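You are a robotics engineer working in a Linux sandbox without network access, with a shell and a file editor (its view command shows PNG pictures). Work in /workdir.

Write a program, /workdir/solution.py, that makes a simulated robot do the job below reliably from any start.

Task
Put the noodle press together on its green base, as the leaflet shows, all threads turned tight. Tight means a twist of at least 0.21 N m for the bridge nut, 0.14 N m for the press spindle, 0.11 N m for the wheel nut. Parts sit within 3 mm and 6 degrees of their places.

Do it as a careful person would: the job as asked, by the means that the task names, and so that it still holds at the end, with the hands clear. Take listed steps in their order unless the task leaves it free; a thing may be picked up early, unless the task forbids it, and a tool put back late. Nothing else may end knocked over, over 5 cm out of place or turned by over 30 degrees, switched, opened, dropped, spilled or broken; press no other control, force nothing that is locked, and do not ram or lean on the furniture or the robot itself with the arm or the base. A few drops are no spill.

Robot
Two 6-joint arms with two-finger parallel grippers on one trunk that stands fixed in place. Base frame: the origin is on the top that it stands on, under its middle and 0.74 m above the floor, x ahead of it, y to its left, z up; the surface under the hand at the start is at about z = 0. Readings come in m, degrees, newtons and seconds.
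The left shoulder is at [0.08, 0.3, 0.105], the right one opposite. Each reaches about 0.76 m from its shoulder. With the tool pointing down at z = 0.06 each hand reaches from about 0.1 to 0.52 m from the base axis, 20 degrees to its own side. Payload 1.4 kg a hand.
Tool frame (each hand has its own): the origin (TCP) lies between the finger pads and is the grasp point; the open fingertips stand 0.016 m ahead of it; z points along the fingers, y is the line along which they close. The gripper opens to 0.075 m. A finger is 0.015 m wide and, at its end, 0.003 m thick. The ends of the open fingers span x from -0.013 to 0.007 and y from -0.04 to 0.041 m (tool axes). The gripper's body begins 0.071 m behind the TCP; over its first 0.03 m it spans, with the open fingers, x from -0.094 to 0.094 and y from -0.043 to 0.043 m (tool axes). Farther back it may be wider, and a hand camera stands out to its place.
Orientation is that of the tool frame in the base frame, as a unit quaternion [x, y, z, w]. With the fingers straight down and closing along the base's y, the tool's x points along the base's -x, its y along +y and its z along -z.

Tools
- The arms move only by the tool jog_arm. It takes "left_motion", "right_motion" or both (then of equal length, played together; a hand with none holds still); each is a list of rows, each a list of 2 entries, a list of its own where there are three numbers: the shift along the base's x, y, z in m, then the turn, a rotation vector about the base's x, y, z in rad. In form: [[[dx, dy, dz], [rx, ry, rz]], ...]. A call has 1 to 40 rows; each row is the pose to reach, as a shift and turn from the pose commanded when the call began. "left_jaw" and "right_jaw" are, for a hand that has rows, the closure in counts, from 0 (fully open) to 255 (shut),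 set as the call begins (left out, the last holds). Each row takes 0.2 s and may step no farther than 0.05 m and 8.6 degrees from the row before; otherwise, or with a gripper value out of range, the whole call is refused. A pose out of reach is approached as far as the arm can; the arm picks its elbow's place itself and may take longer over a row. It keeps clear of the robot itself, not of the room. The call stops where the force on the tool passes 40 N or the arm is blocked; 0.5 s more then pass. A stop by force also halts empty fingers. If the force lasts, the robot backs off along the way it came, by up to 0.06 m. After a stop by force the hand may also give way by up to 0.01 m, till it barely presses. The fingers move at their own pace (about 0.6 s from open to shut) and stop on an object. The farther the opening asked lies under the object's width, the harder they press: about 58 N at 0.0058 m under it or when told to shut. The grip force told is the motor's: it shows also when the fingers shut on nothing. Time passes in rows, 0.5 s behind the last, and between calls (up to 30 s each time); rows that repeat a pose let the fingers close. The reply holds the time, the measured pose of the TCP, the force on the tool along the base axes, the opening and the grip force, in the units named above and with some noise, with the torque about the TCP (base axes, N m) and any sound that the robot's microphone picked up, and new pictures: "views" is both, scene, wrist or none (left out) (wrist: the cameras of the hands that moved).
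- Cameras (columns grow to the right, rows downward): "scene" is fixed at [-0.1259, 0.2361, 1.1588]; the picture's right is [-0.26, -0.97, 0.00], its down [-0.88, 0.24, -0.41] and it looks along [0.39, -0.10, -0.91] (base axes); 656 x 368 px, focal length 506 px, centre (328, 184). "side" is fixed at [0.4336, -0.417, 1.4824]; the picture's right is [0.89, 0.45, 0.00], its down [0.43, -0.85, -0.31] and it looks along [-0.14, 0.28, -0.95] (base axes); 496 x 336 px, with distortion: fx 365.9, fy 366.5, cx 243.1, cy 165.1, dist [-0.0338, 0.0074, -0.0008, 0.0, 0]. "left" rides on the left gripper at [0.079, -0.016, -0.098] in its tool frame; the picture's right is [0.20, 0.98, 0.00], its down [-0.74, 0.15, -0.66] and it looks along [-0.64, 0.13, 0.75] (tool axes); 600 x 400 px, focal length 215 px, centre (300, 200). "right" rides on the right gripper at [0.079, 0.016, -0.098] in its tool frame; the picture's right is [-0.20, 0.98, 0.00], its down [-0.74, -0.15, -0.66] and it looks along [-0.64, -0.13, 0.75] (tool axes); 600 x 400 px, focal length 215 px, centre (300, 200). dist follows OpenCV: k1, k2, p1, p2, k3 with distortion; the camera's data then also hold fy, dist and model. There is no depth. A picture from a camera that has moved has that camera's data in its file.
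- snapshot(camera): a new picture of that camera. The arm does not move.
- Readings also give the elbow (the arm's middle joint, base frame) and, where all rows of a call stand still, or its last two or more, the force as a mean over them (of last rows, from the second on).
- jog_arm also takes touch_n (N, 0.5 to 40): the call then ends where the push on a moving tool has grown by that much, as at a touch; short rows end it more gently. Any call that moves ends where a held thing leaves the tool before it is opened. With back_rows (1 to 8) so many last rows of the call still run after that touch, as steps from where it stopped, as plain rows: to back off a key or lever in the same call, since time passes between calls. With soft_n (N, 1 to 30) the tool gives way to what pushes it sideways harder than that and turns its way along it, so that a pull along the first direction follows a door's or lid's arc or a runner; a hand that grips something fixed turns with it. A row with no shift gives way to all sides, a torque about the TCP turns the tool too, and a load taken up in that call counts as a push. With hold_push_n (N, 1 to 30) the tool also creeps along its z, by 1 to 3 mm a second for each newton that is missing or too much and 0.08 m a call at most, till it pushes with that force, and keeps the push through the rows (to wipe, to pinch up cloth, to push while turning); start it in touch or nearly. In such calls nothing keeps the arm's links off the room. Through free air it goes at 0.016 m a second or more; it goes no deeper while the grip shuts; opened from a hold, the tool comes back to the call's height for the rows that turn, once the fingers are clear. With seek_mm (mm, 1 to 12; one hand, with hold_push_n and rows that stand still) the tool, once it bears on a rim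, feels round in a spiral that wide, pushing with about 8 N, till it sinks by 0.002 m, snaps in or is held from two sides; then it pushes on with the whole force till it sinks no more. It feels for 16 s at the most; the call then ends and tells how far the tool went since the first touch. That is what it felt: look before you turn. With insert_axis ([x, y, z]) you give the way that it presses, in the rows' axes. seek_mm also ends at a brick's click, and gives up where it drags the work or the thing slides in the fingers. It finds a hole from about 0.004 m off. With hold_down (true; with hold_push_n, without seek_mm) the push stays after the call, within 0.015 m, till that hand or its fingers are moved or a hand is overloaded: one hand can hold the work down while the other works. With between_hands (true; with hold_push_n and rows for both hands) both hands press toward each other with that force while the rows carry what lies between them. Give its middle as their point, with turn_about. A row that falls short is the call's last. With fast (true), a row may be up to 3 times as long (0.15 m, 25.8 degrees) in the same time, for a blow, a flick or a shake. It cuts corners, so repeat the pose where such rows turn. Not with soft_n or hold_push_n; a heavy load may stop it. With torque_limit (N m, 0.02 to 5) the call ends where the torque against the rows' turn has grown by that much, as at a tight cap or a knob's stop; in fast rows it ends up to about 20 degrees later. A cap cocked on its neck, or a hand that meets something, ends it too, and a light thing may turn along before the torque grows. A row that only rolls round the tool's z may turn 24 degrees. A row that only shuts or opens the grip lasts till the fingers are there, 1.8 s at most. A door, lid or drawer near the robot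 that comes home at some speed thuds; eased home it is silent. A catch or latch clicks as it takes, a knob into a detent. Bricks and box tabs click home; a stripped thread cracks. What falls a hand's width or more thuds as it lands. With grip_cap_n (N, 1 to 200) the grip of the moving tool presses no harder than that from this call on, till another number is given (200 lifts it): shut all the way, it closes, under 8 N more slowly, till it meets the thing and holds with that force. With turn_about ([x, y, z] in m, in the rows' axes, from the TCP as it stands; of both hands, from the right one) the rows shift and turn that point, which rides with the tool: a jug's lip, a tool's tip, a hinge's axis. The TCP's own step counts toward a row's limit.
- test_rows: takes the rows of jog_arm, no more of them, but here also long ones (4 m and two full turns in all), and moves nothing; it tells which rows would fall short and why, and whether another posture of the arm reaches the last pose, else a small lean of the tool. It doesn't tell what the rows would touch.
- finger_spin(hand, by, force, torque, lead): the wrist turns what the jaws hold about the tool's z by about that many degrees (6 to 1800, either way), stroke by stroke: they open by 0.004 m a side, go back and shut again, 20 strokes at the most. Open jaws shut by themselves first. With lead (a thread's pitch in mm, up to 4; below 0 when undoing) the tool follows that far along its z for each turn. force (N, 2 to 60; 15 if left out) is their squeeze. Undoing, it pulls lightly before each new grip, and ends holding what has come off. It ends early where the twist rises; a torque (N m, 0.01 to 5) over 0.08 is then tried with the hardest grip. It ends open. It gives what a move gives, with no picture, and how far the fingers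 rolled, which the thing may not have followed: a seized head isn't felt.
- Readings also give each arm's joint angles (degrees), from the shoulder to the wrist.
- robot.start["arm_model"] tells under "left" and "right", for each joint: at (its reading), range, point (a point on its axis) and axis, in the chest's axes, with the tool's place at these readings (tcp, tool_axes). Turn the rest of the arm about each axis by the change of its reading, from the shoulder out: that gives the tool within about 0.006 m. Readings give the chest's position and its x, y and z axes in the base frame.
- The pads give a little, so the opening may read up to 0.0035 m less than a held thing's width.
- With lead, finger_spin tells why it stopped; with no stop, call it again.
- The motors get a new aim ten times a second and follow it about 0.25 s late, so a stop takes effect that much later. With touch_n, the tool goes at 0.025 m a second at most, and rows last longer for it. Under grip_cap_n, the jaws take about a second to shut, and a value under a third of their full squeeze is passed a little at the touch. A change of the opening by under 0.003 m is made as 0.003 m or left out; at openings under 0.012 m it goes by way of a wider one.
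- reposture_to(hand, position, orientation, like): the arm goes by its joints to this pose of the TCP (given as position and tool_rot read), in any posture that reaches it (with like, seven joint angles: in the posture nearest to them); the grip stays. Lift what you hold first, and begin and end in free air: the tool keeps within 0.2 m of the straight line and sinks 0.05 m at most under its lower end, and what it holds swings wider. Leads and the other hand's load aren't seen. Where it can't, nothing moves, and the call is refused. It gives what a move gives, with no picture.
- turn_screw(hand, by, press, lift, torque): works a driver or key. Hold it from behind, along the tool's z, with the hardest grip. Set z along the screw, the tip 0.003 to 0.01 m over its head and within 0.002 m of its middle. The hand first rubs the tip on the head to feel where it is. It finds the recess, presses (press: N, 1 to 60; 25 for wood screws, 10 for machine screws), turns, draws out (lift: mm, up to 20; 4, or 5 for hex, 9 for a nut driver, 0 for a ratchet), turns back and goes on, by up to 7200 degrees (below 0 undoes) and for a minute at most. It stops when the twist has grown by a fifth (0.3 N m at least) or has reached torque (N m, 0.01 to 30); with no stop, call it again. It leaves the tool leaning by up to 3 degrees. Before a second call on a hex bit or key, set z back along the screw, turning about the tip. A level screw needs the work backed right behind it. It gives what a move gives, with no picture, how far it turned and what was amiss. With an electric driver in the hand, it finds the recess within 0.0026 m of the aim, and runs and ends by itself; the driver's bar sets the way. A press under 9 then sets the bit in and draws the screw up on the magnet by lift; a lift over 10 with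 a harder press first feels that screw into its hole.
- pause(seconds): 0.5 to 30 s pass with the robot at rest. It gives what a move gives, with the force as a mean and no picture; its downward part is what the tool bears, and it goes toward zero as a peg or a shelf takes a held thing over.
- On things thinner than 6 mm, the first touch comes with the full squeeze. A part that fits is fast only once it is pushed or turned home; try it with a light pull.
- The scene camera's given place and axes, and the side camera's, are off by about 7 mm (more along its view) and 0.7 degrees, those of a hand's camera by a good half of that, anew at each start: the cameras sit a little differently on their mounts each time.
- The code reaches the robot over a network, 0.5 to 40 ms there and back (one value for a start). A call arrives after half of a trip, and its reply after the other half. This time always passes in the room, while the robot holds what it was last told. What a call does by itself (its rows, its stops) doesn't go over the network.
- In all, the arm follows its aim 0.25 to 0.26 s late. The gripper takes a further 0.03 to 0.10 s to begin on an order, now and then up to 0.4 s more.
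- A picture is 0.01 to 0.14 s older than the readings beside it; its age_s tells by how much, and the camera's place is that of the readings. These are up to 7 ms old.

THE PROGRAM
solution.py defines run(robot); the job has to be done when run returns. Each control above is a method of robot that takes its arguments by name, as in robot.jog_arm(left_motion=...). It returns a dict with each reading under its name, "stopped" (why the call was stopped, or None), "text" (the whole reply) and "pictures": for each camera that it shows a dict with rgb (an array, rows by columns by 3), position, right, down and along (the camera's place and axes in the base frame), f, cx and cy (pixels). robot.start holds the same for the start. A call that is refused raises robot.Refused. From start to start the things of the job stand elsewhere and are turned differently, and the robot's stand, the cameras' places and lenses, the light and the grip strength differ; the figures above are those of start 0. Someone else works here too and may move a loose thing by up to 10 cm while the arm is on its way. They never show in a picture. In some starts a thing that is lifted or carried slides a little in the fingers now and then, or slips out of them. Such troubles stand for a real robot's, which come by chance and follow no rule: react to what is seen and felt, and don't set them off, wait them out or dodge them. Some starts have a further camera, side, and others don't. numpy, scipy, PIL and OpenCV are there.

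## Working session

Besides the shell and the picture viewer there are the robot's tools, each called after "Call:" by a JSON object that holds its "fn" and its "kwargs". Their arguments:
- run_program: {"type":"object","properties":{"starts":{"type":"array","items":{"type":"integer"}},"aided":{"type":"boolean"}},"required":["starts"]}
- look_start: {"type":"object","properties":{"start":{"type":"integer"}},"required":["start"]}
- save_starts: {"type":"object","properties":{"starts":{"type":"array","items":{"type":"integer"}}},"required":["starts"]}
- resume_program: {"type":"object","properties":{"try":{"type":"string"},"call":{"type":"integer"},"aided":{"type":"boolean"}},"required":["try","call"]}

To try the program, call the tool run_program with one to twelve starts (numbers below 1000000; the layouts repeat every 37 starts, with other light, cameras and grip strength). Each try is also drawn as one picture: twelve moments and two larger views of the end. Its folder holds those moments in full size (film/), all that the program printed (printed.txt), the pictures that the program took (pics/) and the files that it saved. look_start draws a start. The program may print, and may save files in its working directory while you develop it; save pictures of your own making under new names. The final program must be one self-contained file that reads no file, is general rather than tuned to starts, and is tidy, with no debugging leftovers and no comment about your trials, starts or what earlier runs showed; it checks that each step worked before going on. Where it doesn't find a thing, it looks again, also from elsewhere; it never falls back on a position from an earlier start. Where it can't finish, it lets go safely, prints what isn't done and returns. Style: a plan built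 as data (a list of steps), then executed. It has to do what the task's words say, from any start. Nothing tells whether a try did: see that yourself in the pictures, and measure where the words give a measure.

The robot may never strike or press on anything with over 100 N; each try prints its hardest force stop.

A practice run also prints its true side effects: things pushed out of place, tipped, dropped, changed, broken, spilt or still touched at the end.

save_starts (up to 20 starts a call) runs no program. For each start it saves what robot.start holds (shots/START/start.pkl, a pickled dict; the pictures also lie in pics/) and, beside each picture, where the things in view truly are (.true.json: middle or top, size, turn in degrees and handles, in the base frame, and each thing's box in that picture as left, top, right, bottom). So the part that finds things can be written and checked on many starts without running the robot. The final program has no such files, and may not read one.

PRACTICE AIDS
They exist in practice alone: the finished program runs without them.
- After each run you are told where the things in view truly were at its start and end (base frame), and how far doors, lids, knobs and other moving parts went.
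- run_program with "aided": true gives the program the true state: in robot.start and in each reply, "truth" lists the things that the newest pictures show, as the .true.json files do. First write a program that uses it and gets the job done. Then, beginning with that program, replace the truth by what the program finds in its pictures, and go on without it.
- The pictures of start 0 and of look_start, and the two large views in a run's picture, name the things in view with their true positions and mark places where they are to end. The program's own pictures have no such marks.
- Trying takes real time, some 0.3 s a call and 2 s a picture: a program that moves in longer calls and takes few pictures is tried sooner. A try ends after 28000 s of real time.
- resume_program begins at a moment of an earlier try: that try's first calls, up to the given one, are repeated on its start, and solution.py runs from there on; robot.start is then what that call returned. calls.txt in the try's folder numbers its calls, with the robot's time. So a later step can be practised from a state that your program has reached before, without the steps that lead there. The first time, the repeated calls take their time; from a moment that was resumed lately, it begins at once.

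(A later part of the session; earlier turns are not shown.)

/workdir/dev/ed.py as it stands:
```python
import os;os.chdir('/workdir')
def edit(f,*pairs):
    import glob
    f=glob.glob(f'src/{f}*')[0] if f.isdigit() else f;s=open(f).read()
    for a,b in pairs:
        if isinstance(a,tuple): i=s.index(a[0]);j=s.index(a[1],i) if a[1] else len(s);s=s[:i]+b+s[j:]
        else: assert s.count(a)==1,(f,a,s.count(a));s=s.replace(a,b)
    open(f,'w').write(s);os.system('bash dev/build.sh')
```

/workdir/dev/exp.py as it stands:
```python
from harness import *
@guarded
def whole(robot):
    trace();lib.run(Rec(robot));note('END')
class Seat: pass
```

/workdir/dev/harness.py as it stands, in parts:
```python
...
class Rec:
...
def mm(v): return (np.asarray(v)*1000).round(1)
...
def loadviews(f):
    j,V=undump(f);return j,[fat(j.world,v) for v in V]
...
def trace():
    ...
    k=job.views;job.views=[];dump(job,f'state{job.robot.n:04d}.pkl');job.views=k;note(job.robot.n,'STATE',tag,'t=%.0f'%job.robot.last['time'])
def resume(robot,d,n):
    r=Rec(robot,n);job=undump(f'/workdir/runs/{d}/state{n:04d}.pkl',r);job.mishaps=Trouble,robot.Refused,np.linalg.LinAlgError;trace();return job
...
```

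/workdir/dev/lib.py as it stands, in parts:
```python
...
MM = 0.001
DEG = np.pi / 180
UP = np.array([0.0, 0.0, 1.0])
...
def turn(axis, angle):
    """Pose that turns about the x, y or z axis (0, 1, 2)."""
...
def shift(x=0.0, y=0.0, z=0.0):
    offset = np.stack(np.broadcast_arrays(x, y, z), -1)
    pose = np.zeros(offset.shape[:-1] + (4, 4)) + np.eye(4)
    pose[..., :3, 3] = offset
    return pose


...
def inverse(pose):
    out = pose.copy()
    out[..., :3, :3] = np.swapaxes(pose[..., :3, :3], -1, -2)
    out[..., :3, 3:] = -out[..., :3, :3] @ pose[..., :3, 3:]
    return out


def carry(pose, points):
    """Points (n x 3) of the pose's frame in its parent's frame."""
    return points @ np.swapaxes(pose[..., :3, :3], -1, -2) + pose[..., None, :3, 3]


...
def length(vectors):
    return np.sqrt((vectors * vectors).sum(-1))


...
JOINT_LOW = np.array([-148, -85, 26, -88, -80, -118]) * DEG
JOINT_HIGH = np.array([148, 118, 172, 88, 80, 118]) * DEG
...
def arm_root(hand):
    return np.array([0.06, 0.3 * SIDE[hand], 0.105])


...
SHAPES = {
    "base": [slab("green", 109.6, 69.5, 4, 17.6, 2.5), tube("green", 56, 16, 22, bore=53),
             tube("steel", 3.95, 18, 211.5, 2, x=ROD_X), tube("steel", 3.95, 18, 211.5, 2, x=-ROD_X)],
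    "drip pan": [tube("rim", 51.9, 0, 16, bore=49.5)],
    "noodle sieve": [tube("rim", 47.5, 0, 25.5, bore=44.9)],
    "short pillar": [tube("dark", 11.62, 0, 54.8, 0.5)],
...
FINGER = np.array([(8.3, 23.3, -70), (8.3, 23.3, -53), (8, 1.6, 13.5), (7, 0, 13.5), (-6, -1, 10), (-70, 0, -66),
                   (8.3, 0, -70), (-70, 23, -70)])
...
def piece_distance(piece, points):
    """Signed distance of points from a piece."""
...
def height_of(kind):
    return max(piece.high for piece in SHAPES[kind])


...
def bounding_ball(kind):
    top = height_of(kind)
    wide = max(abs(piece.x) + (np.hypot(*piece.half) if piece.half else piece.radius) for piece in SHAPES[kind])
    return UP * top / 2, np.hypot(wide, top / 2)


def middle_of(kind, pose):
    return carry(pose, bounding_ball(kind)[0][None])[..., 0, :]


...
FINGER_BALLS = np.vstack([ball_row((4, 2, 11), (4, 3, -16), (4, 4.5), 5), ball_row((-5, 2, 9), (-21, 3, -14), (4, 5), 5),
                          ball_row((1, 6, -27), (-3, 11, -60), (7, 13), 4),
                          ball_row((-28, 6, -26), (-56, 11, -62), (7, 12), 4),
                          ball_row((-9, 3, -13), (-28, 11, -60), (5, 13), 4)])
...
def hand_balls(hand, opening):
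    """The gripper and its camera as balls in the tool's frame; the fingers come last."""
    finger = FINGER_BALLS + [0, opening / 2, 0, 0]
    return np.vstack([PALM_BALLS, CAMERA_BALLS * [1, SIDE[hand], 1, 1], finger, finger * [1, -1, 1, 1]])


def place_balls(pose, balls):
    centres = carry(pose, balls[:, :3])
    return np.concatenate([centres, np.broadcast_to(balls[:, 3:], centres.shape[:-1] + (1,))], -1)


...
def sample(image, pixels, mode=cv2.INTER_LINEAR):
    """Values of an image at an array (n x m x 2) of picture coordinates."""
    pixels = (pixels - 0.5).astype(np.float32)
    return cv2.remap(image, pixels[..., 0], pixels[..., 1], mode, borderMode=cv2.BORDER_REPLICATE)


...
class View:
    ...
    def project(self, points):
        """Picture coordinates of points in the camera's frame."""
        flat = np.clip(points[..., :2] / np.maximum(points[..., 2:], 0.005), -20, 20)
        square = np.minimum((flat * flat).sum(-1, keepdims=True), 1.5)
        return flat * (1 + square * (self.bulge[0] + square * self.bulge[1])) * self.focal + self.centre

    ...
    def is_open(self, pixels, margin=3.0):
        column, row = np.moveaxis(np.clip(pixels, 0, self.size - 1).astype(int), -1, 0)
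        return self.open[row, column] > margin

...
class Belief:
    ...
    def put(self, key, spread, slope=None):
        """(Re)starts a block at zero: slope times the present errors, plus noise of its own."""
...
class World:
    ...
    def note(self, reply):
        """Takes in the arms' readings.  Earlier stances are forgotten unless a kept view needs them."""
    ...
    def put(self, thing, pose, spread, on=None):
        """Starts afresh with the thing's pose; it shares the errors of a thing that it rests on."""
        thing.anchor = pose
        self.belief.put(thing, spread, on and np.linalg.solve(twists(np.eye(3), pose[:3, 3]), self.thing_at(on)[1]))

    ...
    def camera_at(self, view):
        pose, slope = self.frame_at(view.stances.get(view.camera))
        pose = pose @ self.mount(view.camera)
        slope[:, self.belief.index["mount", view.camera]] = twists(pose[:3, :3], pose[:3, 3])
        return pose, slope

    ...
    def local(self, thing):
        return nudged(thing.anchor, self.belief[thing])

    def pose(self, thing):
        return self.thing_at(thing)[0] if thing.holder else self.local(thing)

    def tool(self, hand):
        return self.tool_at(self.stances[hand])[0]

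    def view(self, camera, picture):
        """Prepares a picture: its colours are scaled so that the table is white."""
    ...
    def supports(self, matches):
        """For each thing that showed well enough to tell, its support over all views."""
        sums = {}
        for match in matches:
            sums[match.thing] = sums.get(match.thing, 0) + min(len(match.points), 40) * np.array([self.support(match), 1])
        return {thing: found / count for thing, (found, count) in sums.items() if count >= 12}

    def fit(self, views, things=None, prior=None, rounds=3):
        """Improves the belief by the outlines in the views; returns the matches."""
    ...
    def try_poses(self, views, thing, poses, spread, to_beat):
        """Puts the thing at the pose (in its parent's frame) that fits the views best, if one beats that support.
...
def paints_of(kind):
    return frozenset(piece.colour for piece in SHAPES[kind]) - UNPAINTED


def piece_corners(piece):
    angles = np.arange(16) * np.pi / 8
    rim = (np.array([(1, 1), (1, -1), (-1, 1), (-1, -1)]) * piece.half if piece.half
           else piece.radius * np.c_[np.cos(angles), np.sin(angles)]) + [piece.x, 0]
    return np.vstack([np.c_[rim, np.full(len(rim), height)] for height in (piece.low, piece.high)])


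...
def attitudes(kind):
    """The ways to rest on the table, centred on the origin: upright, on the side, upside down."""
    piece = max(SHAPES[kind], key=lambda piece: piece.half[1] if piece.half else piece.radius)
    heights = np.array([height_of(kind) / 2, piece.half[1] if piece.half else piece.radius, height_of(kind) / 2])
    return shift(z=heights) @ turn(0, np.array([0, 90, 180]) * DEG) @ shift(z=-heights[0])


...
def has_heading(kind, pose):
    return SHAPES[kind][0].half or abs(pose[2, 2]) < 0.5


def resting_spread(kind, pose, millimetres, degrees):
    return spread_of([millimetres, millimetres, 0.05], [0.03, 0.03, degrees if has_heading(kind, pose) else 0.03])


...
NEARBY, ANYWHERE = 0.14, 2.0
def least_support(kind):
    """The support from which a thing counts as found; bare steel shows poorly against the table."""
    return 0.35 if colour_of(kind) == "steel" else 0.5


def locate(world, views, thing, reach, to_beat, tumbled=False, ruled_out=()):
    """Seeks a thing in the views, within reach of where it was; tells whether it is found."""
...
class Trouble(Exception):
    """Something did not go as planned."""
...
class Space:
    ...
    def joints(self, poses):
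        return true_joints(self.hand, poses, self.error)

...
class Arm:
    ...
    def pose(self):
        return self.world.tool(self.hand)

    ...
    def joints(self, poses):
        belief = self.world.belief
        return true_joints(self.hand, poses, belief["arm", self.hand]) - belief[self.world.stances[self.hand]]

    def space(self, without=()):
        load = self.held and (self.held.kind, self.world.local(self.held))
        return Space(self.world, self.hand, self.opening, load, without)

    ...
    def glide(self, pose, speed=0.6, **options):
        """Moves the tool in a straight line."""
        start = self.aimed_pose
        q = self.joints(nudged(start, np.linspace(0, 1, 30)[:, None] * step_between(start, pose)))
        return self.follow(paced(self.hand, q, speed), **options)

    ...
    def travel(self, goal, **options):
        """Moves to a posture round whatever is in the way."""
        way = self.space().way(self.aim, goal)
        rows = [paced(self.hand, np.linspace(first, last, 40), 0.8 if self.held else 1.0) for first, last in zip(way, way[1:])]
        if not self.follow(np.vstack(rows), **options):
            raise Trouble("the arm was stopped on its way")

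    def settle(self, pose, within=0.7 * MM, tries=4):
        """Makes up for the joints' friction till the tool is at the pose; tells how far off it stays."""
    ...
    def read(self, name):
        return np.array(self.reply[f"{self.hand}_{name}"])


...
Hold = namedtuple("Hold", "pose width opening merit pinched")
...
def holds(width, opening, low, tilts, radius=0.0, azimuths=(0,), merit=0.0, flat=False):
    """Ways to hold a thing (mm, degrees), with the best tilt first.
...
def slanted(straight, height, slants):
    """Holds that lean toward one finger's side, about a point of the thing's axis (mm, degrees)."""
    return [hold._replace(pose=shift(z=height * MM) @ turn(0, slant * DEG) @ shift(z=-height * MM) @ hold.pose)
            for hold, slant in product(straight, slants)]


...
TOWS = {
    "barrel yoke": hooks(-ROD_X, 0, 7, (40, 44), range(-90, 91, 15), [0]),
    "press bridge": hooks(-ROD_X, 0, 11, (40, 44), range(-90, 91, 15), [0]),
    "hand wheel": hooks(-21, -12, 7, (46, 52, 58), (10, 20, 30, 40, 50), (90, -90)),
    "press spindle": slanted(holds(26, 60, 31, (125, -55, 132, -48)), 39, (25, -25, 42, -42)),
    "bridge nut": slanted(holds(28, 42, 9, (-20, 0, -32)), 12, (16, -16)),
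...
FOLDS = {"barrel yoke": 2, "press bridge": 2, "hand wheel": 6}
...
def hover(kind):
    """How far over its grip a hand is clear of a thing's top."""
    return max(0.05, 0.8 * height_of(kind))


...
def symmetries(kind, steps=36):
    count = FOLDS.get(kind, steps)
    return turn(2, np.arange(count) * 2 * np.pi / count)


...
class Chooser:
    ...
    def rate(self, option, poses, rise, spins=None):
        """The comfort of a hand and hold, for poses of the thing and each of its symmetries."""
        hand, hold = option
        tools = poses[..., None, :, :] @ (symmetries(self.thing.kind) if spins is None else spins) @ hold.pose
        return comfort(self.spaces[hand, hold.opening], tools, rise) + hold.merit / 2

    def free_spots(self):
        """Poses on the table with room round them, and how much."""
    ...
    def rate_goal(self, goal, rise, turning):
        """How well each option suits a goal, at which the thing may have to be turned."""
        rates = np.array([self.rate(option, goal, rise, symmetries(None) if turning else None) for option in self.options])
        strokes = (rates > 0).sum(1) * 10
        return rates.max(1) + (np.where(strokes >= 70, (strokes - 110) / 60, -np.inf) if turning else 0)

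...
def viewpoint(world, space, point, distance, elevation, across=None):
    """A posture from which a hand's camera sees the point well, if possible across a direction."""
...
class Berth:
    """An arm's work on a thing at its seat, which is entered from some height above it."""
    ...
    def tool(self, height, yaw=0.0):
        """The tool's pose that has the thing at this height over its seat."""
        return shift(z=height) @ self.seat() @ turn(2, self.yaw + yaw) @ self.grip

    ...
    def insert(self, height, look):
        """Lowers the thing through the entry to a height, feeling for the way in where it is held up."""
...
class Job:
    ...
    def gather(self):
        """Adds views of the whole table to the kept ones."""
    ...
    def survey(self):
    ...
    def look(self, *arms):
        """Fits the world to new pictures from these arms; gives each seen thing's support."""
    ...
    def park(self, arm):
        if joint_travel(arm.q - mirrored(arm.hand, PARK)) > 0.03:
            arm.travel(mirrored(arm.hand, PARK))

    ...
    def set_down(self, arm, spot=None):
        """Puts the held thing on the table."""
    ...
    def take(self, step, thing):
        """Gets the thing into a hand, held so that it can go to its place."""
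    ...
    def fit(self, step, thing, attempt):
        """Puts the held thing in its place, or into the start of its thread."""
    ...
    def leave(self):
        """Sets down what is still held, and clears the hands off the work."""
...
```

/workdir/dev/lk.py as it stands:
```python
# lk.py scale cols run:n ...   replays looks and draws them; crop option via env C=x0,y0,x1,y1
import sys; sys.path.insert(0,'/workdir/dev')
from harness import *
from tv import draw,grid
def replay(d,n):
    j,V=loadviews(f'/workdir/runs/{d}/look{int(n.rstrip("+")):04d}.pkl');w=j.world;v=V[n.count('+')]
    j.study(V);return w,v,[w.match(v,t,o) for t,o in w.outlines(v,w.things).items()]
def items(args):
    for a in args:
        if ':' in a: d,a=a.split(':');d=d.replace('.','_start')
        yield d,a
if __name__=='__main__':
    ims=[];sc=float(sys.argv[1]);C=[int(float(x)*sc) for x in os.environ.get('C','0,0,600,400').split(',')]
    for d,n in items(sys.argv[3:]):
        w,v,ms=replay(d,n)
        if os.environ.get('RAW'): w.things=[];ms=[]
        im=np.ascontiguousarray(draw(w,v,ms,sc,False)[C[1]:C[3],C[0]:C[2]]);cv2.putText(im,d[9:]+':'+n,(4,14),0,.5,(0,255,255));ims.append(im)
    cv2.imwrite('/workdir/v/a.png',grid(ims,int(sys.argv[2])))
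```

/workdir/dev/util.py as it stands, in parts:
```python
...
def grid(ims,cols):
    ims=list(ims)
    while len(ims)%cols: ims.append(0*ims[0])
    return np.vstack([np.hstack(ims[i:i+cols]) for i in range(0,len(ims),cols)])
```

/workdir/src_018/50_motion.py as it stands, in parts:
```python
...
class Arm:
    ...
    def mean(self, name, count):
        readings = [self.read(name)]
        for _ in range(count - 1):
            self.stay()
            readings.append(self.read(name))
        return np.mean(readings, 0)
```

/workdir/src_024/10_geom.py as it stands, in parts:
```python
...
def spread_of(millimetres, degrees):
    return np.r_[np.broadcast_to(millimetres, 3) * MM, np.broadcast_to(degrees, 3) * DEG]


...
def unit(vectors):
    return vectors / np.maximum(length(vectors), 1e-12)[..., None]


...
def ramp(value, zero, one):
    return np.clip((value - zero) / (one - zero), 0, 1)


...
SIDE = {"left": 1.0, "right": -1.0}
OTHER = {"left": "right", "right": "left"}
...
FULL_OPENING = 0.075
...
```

View /workdir/v/a.png

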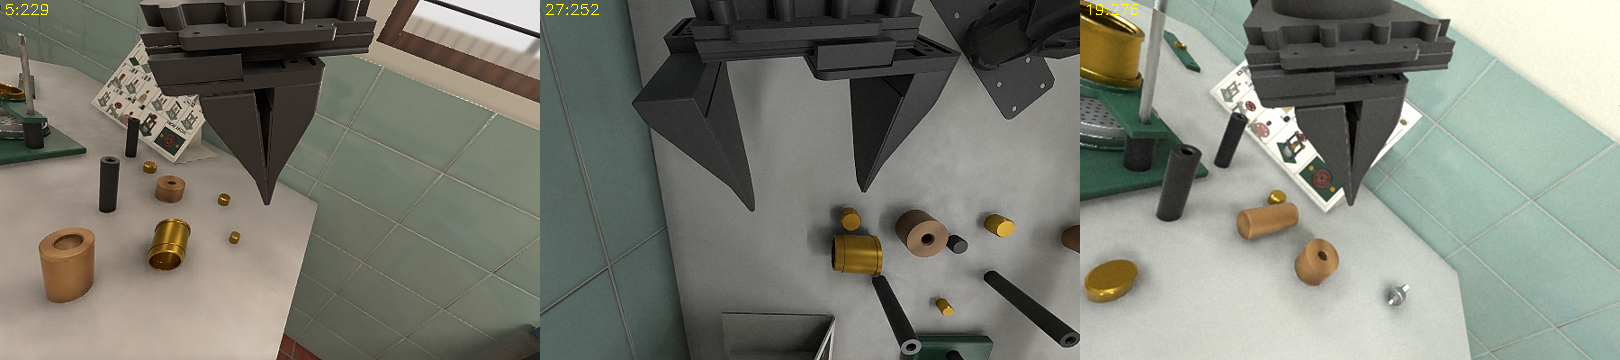

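```bash
cd /workdir; cat > solution.py <<'E'
import sys; sys.path.insert(0,'/workdir/dev')
from exp import *
@guarded
def run(robot):
    trace();job=Job(Rec(robot));job.survey();s=int(os.getcwd().split('start')[-1])%37;w=job.world
    for i in {0:[8,12,16],2:[2,5,6],4:[7,15,9]}[s]:
        step=PLAN[i]._replace(on='base');note('STEP',i,step.kind)
        thing=min([t for t in w.things if t.kind==step.kind],key=lambda t:length(w.pose(t)[:3,3]-arm_root('right')));job.wanted=thing
        for k in range(3):
            try:
                if not thing.holder: job.take(step,thing)
                arm=job.arms[thing.holder];o=job.arms[OTHER[arm.hand]]
                job.park(o)
                b=Berth(arm,thing,shift(0.24,0.0,0.2).copy,0.0,False);arm.travel(arm.joints(b.tool(0.02)))
                for el,d in ((-35,0.13),(40,0.15)):
                    o.travel(viewpoint(w,o.space(),middle_of(thing.kind,w.pose(thing)),d,el*DEG));job.look(arm,o);note('SHOWN',job.robot.n)
                job.set_down(arm);break
            except Trouble as t: note('TROUBLE',t)
    job.leave();note('END')
E
```

```text
(no output)
```

Call:
{"fn": "run_program", "kwargs": {"starts": [0,2,4], "aided": true}}

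```text
start 0: the program ran to its end; ended at 361 s after 163 calls; force stops 0; side effects: none; picture: runs/025_start0/film.png
truly, at the start (base frame, m): drip pan middle [0.304, 0.275, 0.009], turned 25.0 degrees; noodle sieve middle [0.206, 0.447, 0.013], turned -155.0 degrees; barrel yoke middle [0.443, 0.292, 0.008], turned -87.0 degrees; noodle die middle [0.074, -0.165, 0.007], turned -35.0 degrees; dough barrel middle [0.33, -0.222, 0.03], turned 107.0 degrees; wooden plunger middle [0.403, -0.358, 0.04], turned -112.0 degrees; thrust pad middle [0.479, 0.019, 0.009], turned -75.0 degrees; press bridge middle [0.562, 0.441, 0.012], turned 86.0 degrees; short pillar middle [0.238, 0.049, 0.028], turned 26.0 degrees; tall pillar middle [0.404, -0.146, 0.05], turned -67.0 degrees; short pillar middle [0.192, 0.15, 0.028], turned -34.0 degrees; tall pillar middle [0.488, -0.184, 0.05], turned -98.0 degrees; hand wheel middle [0.453, 0.463, 0.006], turned -85.0 degrees; bridge nut middle [0.562, -0.225, 0.01], turned 114.0 degrees; bridge nut middle [0.302, -0.34, 0.01], turned -99.0 degrees; press spindle middle [0.614, -0.33, 0.013], turned -3.0 degrees
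truly, at the end (base frame, m): drip pan middle [0.304, 0.275, 0.009], turned 25.0 degrees; noodle sieve middle [0.206, 0.447, 0.013], turned -155.0 degrees; barrel yoke middle [0.443, 0.292, 0.008], turned -87.0 degrees; noodle die middle [0.074, -0.165, 0.007], turned -35.0 degrees; dough barrel middle [0.33, -0.222, 0.03], turned 107.0 degrees; wooden plunger middle [0.403, -0.358, 0.04], turned -112.0 degrees; thrust pad middle [0.218, -0.041, 0.009], turned -105.0 degrees; press bridge middle [0.562, 0.441, 0.012], turned 86.0 degrees; short pillar middle [0.238, 0.049, 0.028], turned 26.0 degrees; tall pillar middle [0.404, -0.146, 0.05], turned -67.0 degrees; short pillar middle [0.192, 0.15, 0.028], turned -34.0 degrees; tall pillar middle [0.488, -0.184, 0.05], turned -98.0 degrees; hand wheel middle [0.453, 0.463, 0.006], turned -85.0 degrees; bridge nut middle [0.562, -0.225, 0.01], turned 114.0 degrees; bridge nut middle [0.301, -0.12, 0.01], turned -53.0 degrees; press spindle middle [0.614, -0.33, 0.013], turned -3.0 degrees

start 2: the program ran to its end; ended at 251 s after 116 calls; force stops 0; side effects: none; picture: runs/025_start2/film.png
truly, at the start (base frame, m): drip pan middle [0.142, 0.469, 0.009], turned -127.0 degrees; noodle sieve middle [0.545, 0.664, 0.013], turned 168.0 degrees; barrel yoke middle [0.395, 0.49, 0.008], turned -61.0 degrees; noodle die middle [0.11, 0.167, 0.007], turned 7.0 degrees; dough barrel middle [0.098, 0.005, 0.03], turned 176.0 degrees; wooden plunger middle [0.464, -0.179, 0.04], turned -6.0 degrees; thrust pad middle [0.426, 0.004, 0.009], turned -48.0 degrees; press bridge middle [0.577, 0.487, 0.012], turned -61.0 degrees; short pillar middle [0.255, 0.373, 0.028], turned -107.0 degrees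; tall pillar middle [0.375, 0.075, 0.05], turned -127.0 degrees; short pillar middle [0.192, 0.201, 0.028], turned -6.0 degrees; tall pillar middle [0.379, -0.006, 0.05], turned -91.0 degrees; hand wheel middle [0.339, 0.701, 0.006], turned 0.0 degrees; bridge nut middle [0.473, 0.219, 0.01], turned 73.0 degrees; bridge nut middle [0.428, -0.306, 0.01], turned 56.0 degrees; press spindle middle [0.478, 0.121, 0.013], turned 72.0 degrees
truly, at the end (base frame, m): drip pan middle [0.142, 0.469, 0.009], turned -127.0 degrees; noodle sieve middle [0.545, 0.664, 0.013], turned 168.0 degrees; barrel yoke middle [0.395, 0.49, 0.008], turned -61.0 degrees; noodle die middle [0.113, 0.162, 0.007], turned 6.0 degrees; dough barrel middle [0.217, 0.001, 0.03], turned -68.0 degrees; wooden plunger middle [0.464, -0.179, 0.04], turned -6.0 degrees; thrust pad middle [0.426, 0.004, 0.009], turned -48.0 degrees; press bridge middle [0.577, 0.487, 0.012], turned -61.0 degrees; short pillar middle [0.255, 0.373, 0.028], turned -107.0 degrees; tall pillar middle [0.375, 0.075, 0.05], turned -127.0 degrees; short pillar middle [0.3, 0.001, 0.028], turned 24.0 degrees; tall pillar middle [0.379, -0.006, 0.05], turned -91.0 degrees; hand wheel middle [0.339, 0.701, 0.006], turned 0.0 degrees; bridge nut middle [0.473, 0.219, 0.01], turned 73.0 degrees; bridge nut middle [0.428, -0.306, 0.01], turned 56.0 degrees; press spindle middle [0.478, 0.121, 0.013], turned 72.0 degrees

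start 4: the program ran to its end; ended at 306 s after 147 calls; force stops 0; side effects: none; picture: runs/025_start4/film.png
truly, at the start (base frame, m): drip pan middle [0.179, -0.045, 0.009], turned -95.0 degrees; noodle sieve middle [0.154, 0.465, 0.013], turned -11.0 degrees; barrel yoke middle [0.395, 0.247, 0.008], turned -17.0 degrees; noodle die middle [0.201, 0.091, 0.007], turned -37.0 degrees; dough barrel middle [0.326, -0.196, 0.03], turned 130.0 degrees; wooden plunger middle [0.249, -0.386, 0.04], turned 163.0 degrees; thrust pad middle [0.236, -0.202, 0.009], turned 137.0 degrees; press bridge middle [0.253, 0.35, 0.012], turned 173.0 degrees; short pillar middle [0.503, -0.171, 0.028], turned 101.0 degrees; tall pillar middle [0.403, -0.092, 0.05], turned -94.0 degrees; short pillar middle [0.413, -0.465, 0.028], turned -79.0 degrees; tall pillar middle [0.49, -0.101, 0.05], turned -122.0 degrees; hand wheel middle [0.48, 0.408, 0.006], turned 100.0 degrees; bridge nut middle [0.304, -0.111, 0.01], turned 82.0 degrees; bridge nut middle [0.54, -0.402, 0.01], turned -176.0 degrees; press spindle middle [0.153, -0.173, 0.013], turned 173.0 degrees
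truly, at the end (base frame, m): drip pan middle [0.18, -0.045, 0.009], turned -95.0 degrees; noodle sieve middle [0.154, 0.465, 0.013], turned -11.0 degrees; barrel yoke middle [0.395, 0.247, 0.008], turned -17.0 degrees; noodle die middle [0.201, 0.091, 0.007], turned -37.0 degrees; dough barrel middle [0.326, -0.196, 0.03], turned 130.0 degrees; wooden plunger middle [0.181, -0.036, 0.043], turned -68.0 degrees; thrust pad middle [0.236, -0.202, 0.009], turned 137.0 degrees; press bridge middle [0.253, 0.35, 0.012], turned 173.0 degrees; short pillar middle [0.503, -0.171, 0.028], turned 101.0 degrees; tall pillar middle [0.378, -0.119, 0.05], turned -103.0 degrees; short pillar middle [0.413, -0.465, 0.028], turned -79.0 degrees; tall pillar middle [0.49, -0.101, 0.05], turned -122.0 degrees; hand wheel middle [0.181, -0.284, 0.006], turned -16.0 degrees; bridge nut middle [0.304, -0.111, 0.01], turned 82.0 degrees; bridge nut middle [0.54, -0.402, 0.01], turned -176.0 degrees; press spindle middle [0.153, -0.173, 0.013], turned 173.0 degrees
```

```bash
cd /workdir; cat runs/025_*/notes.txt | grep -E "STEP|SHOWN|TROUBLE|Error" | tr '\n' ';'
```

```text
STEP 8 thrust pad;SHOWN 49;SHOWN 51;STEP 12 bridge nut;TROUBLE it can't be set down as it is held;SHOWN 79;SHOWN 81;STEP 16 wheel nut;SHOWN 112;SHOWN 114;TROUBLE there is no spot to set it down at;SHOWN 118;SHOWN 120;TROUBLE there is no spot to set it down at;SHOWN 124;SHOWN 126;TROUBLE there is no spot to set it down at;STEP 2 short pillar;SHOWN 50;SHOWN 52;STEP 5 noodle die;TROUBLE it can't be set down as it is held;TROUBLE it can't be set down as it is held;TROUBLE it can't be set down as it is held;STEP 6 dough barrel;SHOWN 91;SHOWN 94;STEP 7 wooden plunger;SHOWN 51;SHOWN 53;STEP 15 hand wheel;TROUBLE it isn't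 where it was;SHOWN 92;SHOWN 94;STEP 9 tall pillar;SHOWN 127;SHOWN 129;
```

```bash
cd /workdir/dev; export OMP_NUM_THREADS=1; sed -i 's/^def resume/def resume/' harness.py; cat > zoom2.py <<'E'
# zoom2.py size cols run.start:n ... : crops round the held/focus thing in the view of the hand that doesn't hold it (or all views with *)
from lk import *
ims=[];S=int(sys.argv[1])
for d,a in items(sys.argv[3:]):
    j,V=loadviews(f'/workdir/runs/{d}/look{int(a):04d}.pkl');w=j.world;t=j.focus
    for v in [v for v in V if v.camera!=t.holder or len(V)==1]:
        C=inverse(w.camera_at(v)[0]);P=np.vstack([piece_corners(p) for p in SHAPES[t.kind]])
        p=v.size-v.project(carry(C@w.pose(t),P));mid=(p.min(0)+p.max(0))/2;k=min(S/np.ptp(p,axis=0).max()/1.3,8)
        im=cv2.warpAffine(np.ascontiguousarray(v.raw[::-1,::-1,::-1]),np.array([[k,0,S/2-k*mid[0]],[0,k,S/2-k*mid[1]]]),(S,S),flags=cv2.INTER_CUBIC)
        im=np.uint8(255*(im/255.)**0.7);cv2.putText(im,a+' '+t.kind,(4,14),0,.45,(0,255,255));ims.append(im)
cv2.imwrite('/workdir/v/a.png',grid(ims,int(sys.argv[2])))
E
python zoom2.py 200 8 025.0:49 51 79 81 112 114 025.2:50 52 91 94 025.4:51 53 92 94 127 129; sed -n '/STEP 16/,$p' ../runs/025_start0/notes.txt | head -14
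```

```text
STEP 16 wheel nut
98 choose right 46 
103 look r sup 1.00 base 0.87 [-0.3 -0.7 -0.1  0.  -0.  -0. ] 
105 look r sup 0.97 base -1.00 [ 0.1 -0.3 -0.   0.1 -0.  -0. ] 
109 look r sup 0.88 base 0.98 [ 2.  -0.6  0.3 -2.2  6.9  5.7] ALT
109 STATE picked 22.5 t=248
112 look rl sup 0.81 base 0.81 [-1.3  0.2  0.9  4.4 -1.4 -4. ] ALT
SHOWN 112
114 look rl sup 0.85 base 0.82 [-0.2  0.1  0.3 -0.2  0.3  0.4] 
SHOWN 114
TROUBLE there is no spot to set it down at
118 look rl sup 0.76 base 0.84 [ 0.2  0.  -0.4  0.1  0.  -0.1] 
SHOWN 118
120 look rl sup 0.84 base 0.86 [-0.1  0.   0.2 -0.   0.3  0.5] 
```

View /workdir/v/a.png

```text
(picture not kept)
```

```bash
cd /workdir/dev; export OMP_NUM_THREADS=1; python - <<'E'
from harness import *
def flank(kind,tilt,height,m=3.5):
    half=np.array([max(p.radius for p in SHAPES[kind]),0,height_of(kind)/2])
    tool=shift(z=height*MM)@turn(1,np.pi-tilt*DEG)@shift(z=-6*MM);way=np.sign(tool[:3,2].round(3))
    over=((carry(tool,FINGER[2:5]*MM)-half*UP)*way).max(0)-half+m*MM
    return shift(*-way*over.clip(0))@tool
def clear(T):
    b=place_balls(T,hand_balls('left',.04));g=b[:,2]-b[:,3]-.003;n=2*len(FINGER_BALLS);return '%4.0f/%2.0f'%(g[:-n].min()*1000,g[-n:].min()*1000+7)
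for kind in ('thrust pad','wheel nut','bridge nut','short pillar','noodle die'):
    print(kind)
    for t in (42,45,48,-42,-45,-48,135,-135):
      o=[]
      for f in (.5,.75):
        H=flank(kind,t,height_of(kind)*1000*(f if abs(t)<90 else 1-f));A=attitudes(kind)
        L=A[1]@symmetries(None,4)@H;L=L[L[:,2,2].argmin()]
        o+=[clear(A[0 if abs(t)<90 else 2]@H),clear(L),mm(carry(H,np.array([[0,0,.006]]))[0,::2])]
      print('  ',t,*o)
print((JOINT_LOW/DEG).round(),(JOINT_HIGH/DEG).round())
E
```

```text
thrust pad
   42   20/ 8   -7/ 5 [-1.  14.4]   20/ 8   -7/ 5 [-1.  14.4]
   45   13/ 8   -0/ 5 [-1.  14.5]   13/ 8   -0/ 5 [-1.  14.5]
   48    6/ 8    6/ 5 [-0.9 14.5]    6/ 8    6/ 5 [-0.9 14.5]
   -42    6/ 5    6/ 8 [ 4.9 10.5]    9/ 8    6/ 8 [ 4.9 13.2]
   -45   -0/ 5   13/ 8 [ 4.9 10.6]    2/ 8   13/ 8 [ 4.9 13.2]
   -48   -7/ 5   20/ 8 [ 4.8 10.6]   -4/ 7   20/ 8 [ 4.8 13.2]
   135   -0/ 5   13/ 8 [-4.9  7. ]    2/ 8   13/ 8 [-4.9  4.4]
   -135   13/ 8   -0/ 5 [1.  3.1]   13/ 8   -0/ 5 [1.  3.1]
wheel nut
   42   20/ 8   -5/ 6 [ 0.  14.4]   20/ 8   -5/ 6 [ 0.  14.4]
   45   13/ 8    1/ 6 [ 0.  14.5]   13/ 8    1/ 6 [ 0.  14.5]
   48    6/ 8    7/ 6 [ 0.  14.5]    6/ 8    7/ 6 [ 0.  14.5]
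   -42    6/ 5    6/ 8 [ 2.7 10.5]    7/ 6    6/ 8 [ 2.7 11.9]
   -45   -0/ 5   13/ 8 [ 2.7 10.6]    1/ 6   13/ 8 [ 2.7 11.8]
   -48   -7/ 5   20/ 8 [ 2.6 10.6]   -5/ 6   20/ 8 [ 2.6 11.8]
   135   -0/ 5   13/ 8 [-2.7  5.2]    1/ 6   13/ 8 [-2.7  4. ]
   -135   13/ 8    1/ 6 [0.  1.3]   13/ 8    1/ 6 [0.  1.3]
bridge nut
   42   20/ 8   -3/ 8 [ 0.  14.4]   20/ 9   -3/ 8 [ 0.  14.9]
   45   13/ 8    3/ 8 [ 0.  14.5]   13/ 9    3/ 8 [ 0.  14.9]
   48    6/ 8    9/ 8 [ 0.  14.5]    6/ 9    9/ 8 [ 0.  14.9]
   -42    6/ 5    6/ 8 [ 0.5 10.5]   10/ 9    6/ 8 [ 0.5 14.9]
   -45   -0/ 5   13/ 8 [ 0.5 10.6]    4/ 9   13/ 8 [ 0.5 14.9]
   -48   -7/ 5   20/ 8 [ 0.4 10.6]   -2/ 9   20/ 8 [ 0.4 14.9]
   135   -0/ 5   13/ 8 [-0.5  9.3]    4/ 9   13/ 8 [-0.5  5. ]
   -135   13/ 8    3/ 8 [0.  5.4]   13/ 9    3/ 8 [0. 5.]
short pillar
   42   33/21   -6/ 6 [ 0.  27.4]   47/35   -6/ 6 [ 0.  41.1]
   45   26/21    1/ 6 [ 0.  27.4]   39/35    1/ 6 [ 0.  41.1]
   48   19/21    7/ 6 [ 0.  27.4]   32/35    7/ 6 [ 0.  41.1]
   -42   23/22    6/ 8 [ 2.8 27.4]   36/36    6/ 8 [ 2.8 41.1]
   -45   16/22   13/ 8 [ 2.8 27.4]   30/35   13/ 8 [ 2.8 41.1]
   -48   10/22   20/ 8 [ 2.8 27.4]   24/35   20/ 8 [ 2.8 41.1]
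   135   16/22   13/ 8 [-2.8 27.4]   30/35   13/ 8 [-2.8 13.7]
   -135   26/21    1/ 6 [ 0.  27.4]   39/35    1/ 6 [ 0.  13.7]
noodle die
   42   20/ 8   10/22 [ 0.  14.4]   20/ 8   10/22 [ 0.  14.4]
   45   13/ 8   16/22 [ 0.  14.5]   13/ 8   16/22 [ 0.  14.5]
   48    6/ 8   23/22 [ 0.  14.5]    6/ 8   23/22 [ 0.  14.5]
   -42    6/ 5   19/21 [ 0.  10.5]    6/ 5   19/21 [ 0.  10.5]
   -45   -0/ 5   26/21 [ 0.  10.6]   -0/ 5   26/21 [ 0.  10.6]
   -48   -7/ 5   33/21 [ 0.  10.6]   -7/ 5   33/21 [ 0.  10.6]
   135   -0/ 5   26/21 [0.  3.1]   -0/ 5   26/21 [0.  3.1]
   -135   13/ 8   16/22 [ 0.  -0.8]   13/ 8   16/22 [ 0.  -0.8]
[-148.  -85.   26.  -88.  -80. -118.] [148. 118. 172.  88.  80. 118.]
```

```bash
cd /workdir/dev; python - <<'E'
from ed import edit
edit('60',
('''HOLDS = {
''','''@lru_cache(None)
def flank_holds(kind, tilts=(48, -42, 62, -56, 138, -132, 124, -118, 90, -90), play=12):
    """Ways to hold a round thing across its axis that keep the fingertips off the table however it rests."""
    width, top, found = HOLDS[kind][0].width, height_of(kind), []
    half = np.array([width / 2, 0, top / 2])
    for tilt, share in product(tilts, (0.5, 0.25, 0.75)[:3 if top > 0.04 else 1]):
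        tool = shift(z=share * top) @ turn(1, np.pi - tilt * DEG) @ shift(z=-6 * MM)
        ahead = np.sign(tool[:3, 2].round(3))
        too_far = ((carry(tool, FINGER[2:5] * MM) - half * UP) * ahead).max(0) - half + 3.5 * MM
        found.append(Hold(shift(*-ahead * too_far.clip(0)) @ tool, width, min(width + play * MM, FULL_OPENING),
                          -abs(share - 0.5), (share * top + np.array([[8], [-8]]) * MM) * UP))
    return found


def fallen_holds(kind):
    """Ways to hold a round thing that has fallen over: across its axis or, if it is short, from end to end."""
    top = height_of(kind)
    middle = shift(z=top / 2) @ turn(0, np.array([90, -90]) * DEG) @ shift(z=-max(6 * MM, 0.018 - HOLDS[kind][0].width / 2))
    pinched = np.array([(1, 0, 0), (-1, 0, 0), (0, 1, 0), (0, -1, 0)]) * 8 * MM + top / 2 * UP
    return flank_holds(kind) + [Hold(pose, top, top + 0.012, -0.3, pinched) for pose in middle if top + 0.012 < FULL_OPENING]


def lying_tows(kind):
    """Ways to grip a slender lying thing at a slant, from far off."""
    if height_of(kind) < 1.5 * HOLDS[kind][0].width:
        return []
    return [tow for hold in flank_holds(kind, (55, -55, 48, -48, 125, -125, 132, -132), 36)[::3]
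            for tow in slanted([hold], height_of(kind) / 2 / MM, (25, -25, 42, -42))]


HOLDS = {
'''),
('''    "press spindle": slanted(holds(26, 60, 31, (125, -55, 132, -48)), 39, (25, -25, 42, -42)),
''',''),
('''        self.world, self.thing = world, thing
        self.options, self.tows = (list(product(SIDE, table.get(thing.kind, []))) for table in (HOLDS, TOWS))
''','''        kind, upright = thing.kind, world.pose(thing)[2, 2] > 0.7
        self.world, self.thing, self.fallen = world, thing, kind in TUMBLING and not upright
        self.options = list(product(SIDE, fallen_holds(kind) if self.fallen else HOLDS[kind]))
        self.tows = list(product(SIDE, TOWS.get(kind, []) if upright else lying_tows(kind)))
'''),
('self.spots, self.room = self.free_spots()','self.spots, self.room = self.free_spots(self.fallen or kind in LYING)'),
('''    def free_spots(self):
        """Poses on the table with room round them, and how much."""''','''    def free_spots(self, lying):
        """Poses on the table with room round them, and how much."""'''),
('if kind in FOLDS or kind in LYING else [0]','if kind in FOLDS or lying else [0]'),
('attitudes(kind)[int(kind in LYING)]','attitudes(kind)[int(lying)]'),
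('''        return np.min([piece_distance(piece, carry(into, points)).min(-1) for pieces, into in obstacles for piece in pieces], 0)''',
'''        return np.min([piece_distance(piece._replace(bore=0), carry(into, points)).min(-1)
                       for pieces, into in obstacles for piece in pieces], 0)'''),
('''        put = self.rate_goal(goal, rise, turning)
''','''        put, ends = self.rate_standing() if self.fallen else (self.rate_goal(goal, rise, turning), [None] * len(takes))
'''),
('''            best, spot = (take + put).argmax(), None
''','''            best = (take + put).argmax()
            spot = ends[best]
'''),
('''    def by_spots(self''','''    def rate_standing(self):
        """How well each option suits standing the thing up on the table, and at which spot."""
        spots, room = self.free_spots(False)
        merit = 30 * (room - 0.03) - length(spots[:, :2, 3] - [0.3, 0])
        spots, merit = spots[np.argsort(-merit)[:50]], -np.sort(-merit)[:50]
        rates = np.array([self.rate(option, spots, hover(self.thing.kind), symmetries(None, 12)).max(1) + merit
                          for option in self.options])
        return np.where(rates.max(1) > -np.inf, rates.max(1).clip(0.1), -np.inf), spots[rates.argmax(1)]

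    def by_spots(self'''),
(('''        merit = self.rate(held, self.spots''','''

@lru_cache(None)
def stock_postures'''),'''        for lying, gap in product([True] if self.thing.kind in LYING else [False, True], (0, 0.005)):
            spots, room = self.free_spots(lying)
            merit = self.rate(held, shift(z=gap) @ spots, hover(self.thing.kind), symmetries(self.thing.kind, 12)).max(1)
            merit += 30 * room - 2 * length(spots[:, :2, 3] - [0.3, 0])
            if merit.max(initial=-np.inf) > -np.inf:
                return shift(z=gap) @ spots[merit.argmax()]
        raise Trouble("there is no spot to set it down at")
'''),
('LYING = {"press spindle"}\n',''))
edit('40',
('''"drip pan": 1, "press spindle": 1}
''','''"drip pan": 1, "press spindle": 1}
LYING = {"press spindle"}
TUMBLING = {"short pillar", "tall pillar", "noodle die", "dough barrel", "wooden plunger", "thrust pad", "bridge nut", "wheel nut"}
# Openings that tell one end of a thing from the other: their radius, and whether they are in its top.
MARKS = {"wooden plunger": (0.0105, True), "bridge nut": (0.004, False), "wheel nut": (0.0035, False)}
'''),
('''upright, on the side, upside down."""''','''upright and on the side."""'''),
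(''' else piece.radius, height_of(kind) / 2])''',''' else piece.radius])'''),
('np.array([0, 90, 180]) * DEG','np.array([0, 90]) * DEG'),
('angle + np.arange(4) * 45','angle + np.arange(12) * 15'),
('attitudes(kind)[:3 if tumbled else 1]','attitudes(kind)[:2 if tumbled and kind in TUMBLING else 1]'),
(('def end_for_end','NEARBY, ANYWHERE'),'''def end_for_end(kind, pose):
    """The pose of a thing that takes the same room the other way round."""
    piece = max(SHAPES[kind], key=lambda piece: piece.radius)
    return pose @ shift(z=piece.low + piece.high if kind in LYING else height_of(kind)) @ turn(1, np.pi)


def mark_vote(world, view, thing):
    """How strongly a view speaks for (above 0) or against the thing's opening being at the end where it is believed."""
    (radius, on_top), top = MARKS[thing.kind], height_of(thing.kind)
    seen = inverse(world.camera_at(view)[0]) @ world.pose(thing)
    eye = inverse(seen)[:3, 3]
    end, angles = (eye[2] > top / 2) * top * UP, np.arange(24) * 15 * DEG
    rings = np.array([radius - 0.002, radius + 0.002])[:, None, None] * np.c_[np.cos(angles), np.sin(angles), 0 * angles]
    pixels = view.project(carry(seen, (end + rings).reshape(-1, 3))).reshape(2, -1, 2)
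    shown = view.is_open(pixels).all(0)
    if shown.mean() < 0.6:
        return 0.0
    inner, outer = sample(cv2.GaussianBlur(view.rgb.mean(2), (0, 0), 0.8), pixels[:, shown])
    contrast = (np.abs(outer - inner) / (outer + 0.05)).mean()
    return ramp(abs(unit(eye - end)[2]), 0.35, 0.8) * np.clip(np.log(contrast / 0.12), -1, 1) / length(eye - end) ** 2


'''),
('''    guesses.sort(key=lambda pose: -round(pose[2, 2]))
''','''    guesses.sort(key=lambda pose: -round(pose[2, 2]))
'''))
edit('70',
('''        slid = [shift(*down * drop) @ turn(1, angle * DEG) @ self.world.local(thing) for angle in (0, -10, 10) for drop in (0, 0.006)]
        return self.world.try_poses(views, thing, slid[:6 if support < 0.75 else 1], spread_of([2.5, 1, 2.5], [2, 4, 2]), support + 0.06)
''','''        large = bounding_ball(thing.kind)[1] > 0.025
        slid = [shift(*down * drop) @ turn(1, angle * DEG) @ self.world.local(thing)
                for angle in ((0, -10, 10) if large else [0]) for drop in (0, 0.006)]
        spread = spread_of([2.5, 1, 2.5], [2, 4, 2] if large else [1, 2, 1])
        return self.world.try_poses(views, thing, slid if support < 0.75 else slid[:1], spread, support + 0.06)
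'''),
(('''    def find(self, thing):''','''    # ------------------------------------------------------------ taking'''),'''    def look_at(self, arm, point, distance, elevation, across=None):
        """Adds a view of a point on the table to the kept ones."""
        self.park(self.arms[OTHER[arm.hand]])
        arm.travel(viewpoint(self.world, arm.space(), point, distance, elevation * DEG, across))
        self.look(arm)
        self.world.kept += self.views

    def nearest_arms(self, point):
        return sorted(self.arms.values(), key=lambda arm: length(arm_root(arm.hand) - point))

    def find(self, thing):
        """Seeks a lost thing: from over its last place with either hand, then all over the table."""
        world = self.world
        last = middle_of(thing.kind, world.pose(thing)) * [1, 1, 0]
        try:
            for arm in self.nearest_arms(last):
                self.look_at(arm, last, 0.32, 65)
                reach = NEARBY * (2 if paints_of(thing.kind) else 1)
                if locate(world, world.kept, thing, reach, least_support(thing.kind) + 0.1, True, self.ruled_out):
                    break
            else:
                self.gather()
                world.fit(world.kept[2:])
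                if not locate(world, world.kept, thing, ANYWHERE, least_support(thing.kind), True, self.ruled_out):
                    self.ruled_out = []
                    raise Trouble("it is nowhere to be seen")
            world.kept = []
            if thing.kind in TUMBLING:
                self.inspect(thing)
        finally:
            world.kept = []

    def inspect(self, thing):
        """Looks closely at a found thing, from above and toward one end, to tell how it rests."""
        world, kind = self.world, thing.kind
        arm = self.nearest_arms(world.pose(thing)[:3, 3])[0]
        for distance, elevation in ((0.18, 70), (0.13 + height_of(kind) / 2, 35)):
            pose = world.pose(thing)
            self.look_at(arm, middle_of(kind, pose), distance, elevation, pose[:3, 0] if has_heading(kind, pose) else None)
            thing.lost = True
            locate(world, world.kept, thing, 0.06, 0.4, True)
        if thing.lost:
            self.ruled_out.append(middle_of(kind, world.pose(thing)))
            raise Trouble("what was found is something else")
        settle_attitude(world, world.kept, thing)

'''),
('''            arm.glide(lift @ taken_at, 0.4)
            if (arm.pose - lift @ taken_at)[2, 3] > -0.025:
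                self.look(arm)
                return
''','''            arm.glide(lift @ taken_at, 0.4)
            if arm.read("force")[2] > -10:
                arm.settle(lift @ taken_at, 0.012, 2)
                self.look(arm)
                return
'''))
edit('40',('''NEARBY, ANYWHERE''','''def settle_attitude(world, views, thing):
    """Tells from close views whether a round thing is propped up on something, and which end of it is which."""
    kind, pose = thing.kind, world.pose(thing)
    if len(SHAPES[kind]) > 1:
        world.try_poses(views, thing, [pose, end_for_end(kind, pose)], spread_of([2, 2, 1], [1.5, 1.5, 4]), 0)
    support = world.supports(world.fit(views, [thing])).get(thing, 1)
    world.try_poses(views, thing, [world.pose(thing)], spread_of(5, 8), support + 0.12)
    if kind in MARKS and sum(mark_vote(world, view, thing) for view in views) < 0:
        world.put(thing, end_for_end(kind, world.pose(thing)), resting_spread(kind, pose, 1.5, 2))


NEARBY, ANYWHERE'''))
E
sed -n 1,60p ../src/10_geom.py; cat tv.py | head -40
```

```text
# ---------------------------------------------------------------- poses (4 x 4, may be stacked)

def turn(axis, angle):
    """Pose that turns about the x, y or z axis (0, 1, 2)."""
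    angle = np.asarray(angle, float)
    i, j = (axis + 1) % 3, (axis + 2) % 3
    pose = np.zeros(angle.shape + (4, 4))
    pose[..., axis, axis] = pose[..., 3, 3] = 1
    pose[..., i, i] = pose[..., j, j] = np.cos(angle)
    pose[..., j, i] = np.sin(angle)
    pose[..., i, j] = -pose[..., j, i]
    return pose


def shift(x=0.0, y=0.0, z=0.0):
    offset = np.stack(np.broadcast_arrays(x, y, z), -1)
    pose = np.zeros(offset.shape[:-1] + (4, 4)) + np.eye(4)
    pose[..., :3, 3] = offset
    return pose


def make_pose(position, rotation):
    pose = shift(*np.moveaxis(np.asarray(position), -1, 0))
    pose[..., :3, :3] = rotation
    return pose


def inverse(pose):
    out = pose.copy()
    out[..., :3, :3] = np.swapaxes(pose[..., :3, :3], -1, -2)
    out[..., :3, 3:] = -out[..., :3, :3] @ pose[..., :3, 3:]
    return out


def carry(pose, points):
    """Points (n x 3) of the pose's frame in its parent's frame."""
    return points @ np.swapaxes(pose[..., :3, :3], -1, -2) + pose[..., None, :3, 3]


def nudged(pose, step):
    """The pose shifted by step[:3] and turned about its origin by step[3:] (parent's axes)."""
    return make_pose(pose[:3, 3] + step[..., :3], Rotation.from_rotvec(step[..., 3:]).as_matrix() @ pose[:3, :3])


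def spread_of(millimetres, degrees):
    return np.r_[np.broadcast_to(millimetres, 3) * MM, np.broadcast_to(degrees, 3) * DEG]


def step_between(start, end):
    spin = Rotation.from_matrix(end[..., :3, :3] @ np.swapaxes(start[..., :3, :3], -1, -2))
    return np.concatenate([end[..., :3, 3] - start[..., :3, 3], spin.as_rotvec()], -1)


def twists(axes, origin):
    """Columns: motion (at the base's origin) of shifts along and turns about three axes."""
    out = np.zeros((6, 6))
    out[:3, :3] = out[3:, 3:] = axes
    out[:3, 3:] = np.cross(origin, axes.T).T
    return out

from lib import *
import lib
from util import truth, grid
import pickle, time, sys
def load(run,s): return pickle.load(open(f'/workdir/runs/{run}_start{s}/log.pkl','rb'))
def tpose(t):
    c=np.array(t['centre'])
    if t['name']=='press spindle' and t['tilt']>45:
        return shift(*c)@turn(2,t['yaw']*DEG)@turn(1,np.pi/2)@shift(z=-0.0355)
    return shift(c[0],c[1],t['foot_top_z'][0])@turn(2,t['yaw']*DEG)
def draw(w,view,matches=(),sc=2,grip=True):
    im=cv2.resize(view.raw[...,::-1],None,fx=sc,fy=sc,interpolation=cv2.INTER_CUBIC)
    def dot(p,c):
        if np.all(np.abs(p)<3000): cv2.circle(im,tuple(np.rint((p*sc-0.5)*8).astype(int).tolist()),6,c,-1,cv2.LINE_AA,3)
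    if w.things:
      for t,o in w.outlines(view,w.things).items():
        for p in o[1]: dot(p,(255,0,255))
    if grip and view.camera in SIDE:
        pts,_=gripper_contour(view.camera,view.stances[view.camera].opening)
        for p in view.project(carry(inverse(w.mount(view.camera)),pts)): dot(p,(0,255,255))
    for m in matches:
        if m.view is view:
            miss=w.misfit(m)[0];cam=w.camera_at(view)[0]
            px=view.project(carry(inverse(cam)@w.thing_at(m.thing,view.stances)[0],m.points))
            for p,n,d,k in zip(px,m.normals,miss,m.weights):
                if k>0: dot(p-n*d,(0,255,0) if abs(d)<1 else (0,0,255))
    return im[::-1,::-1] if view.camera in SIDE else im
```

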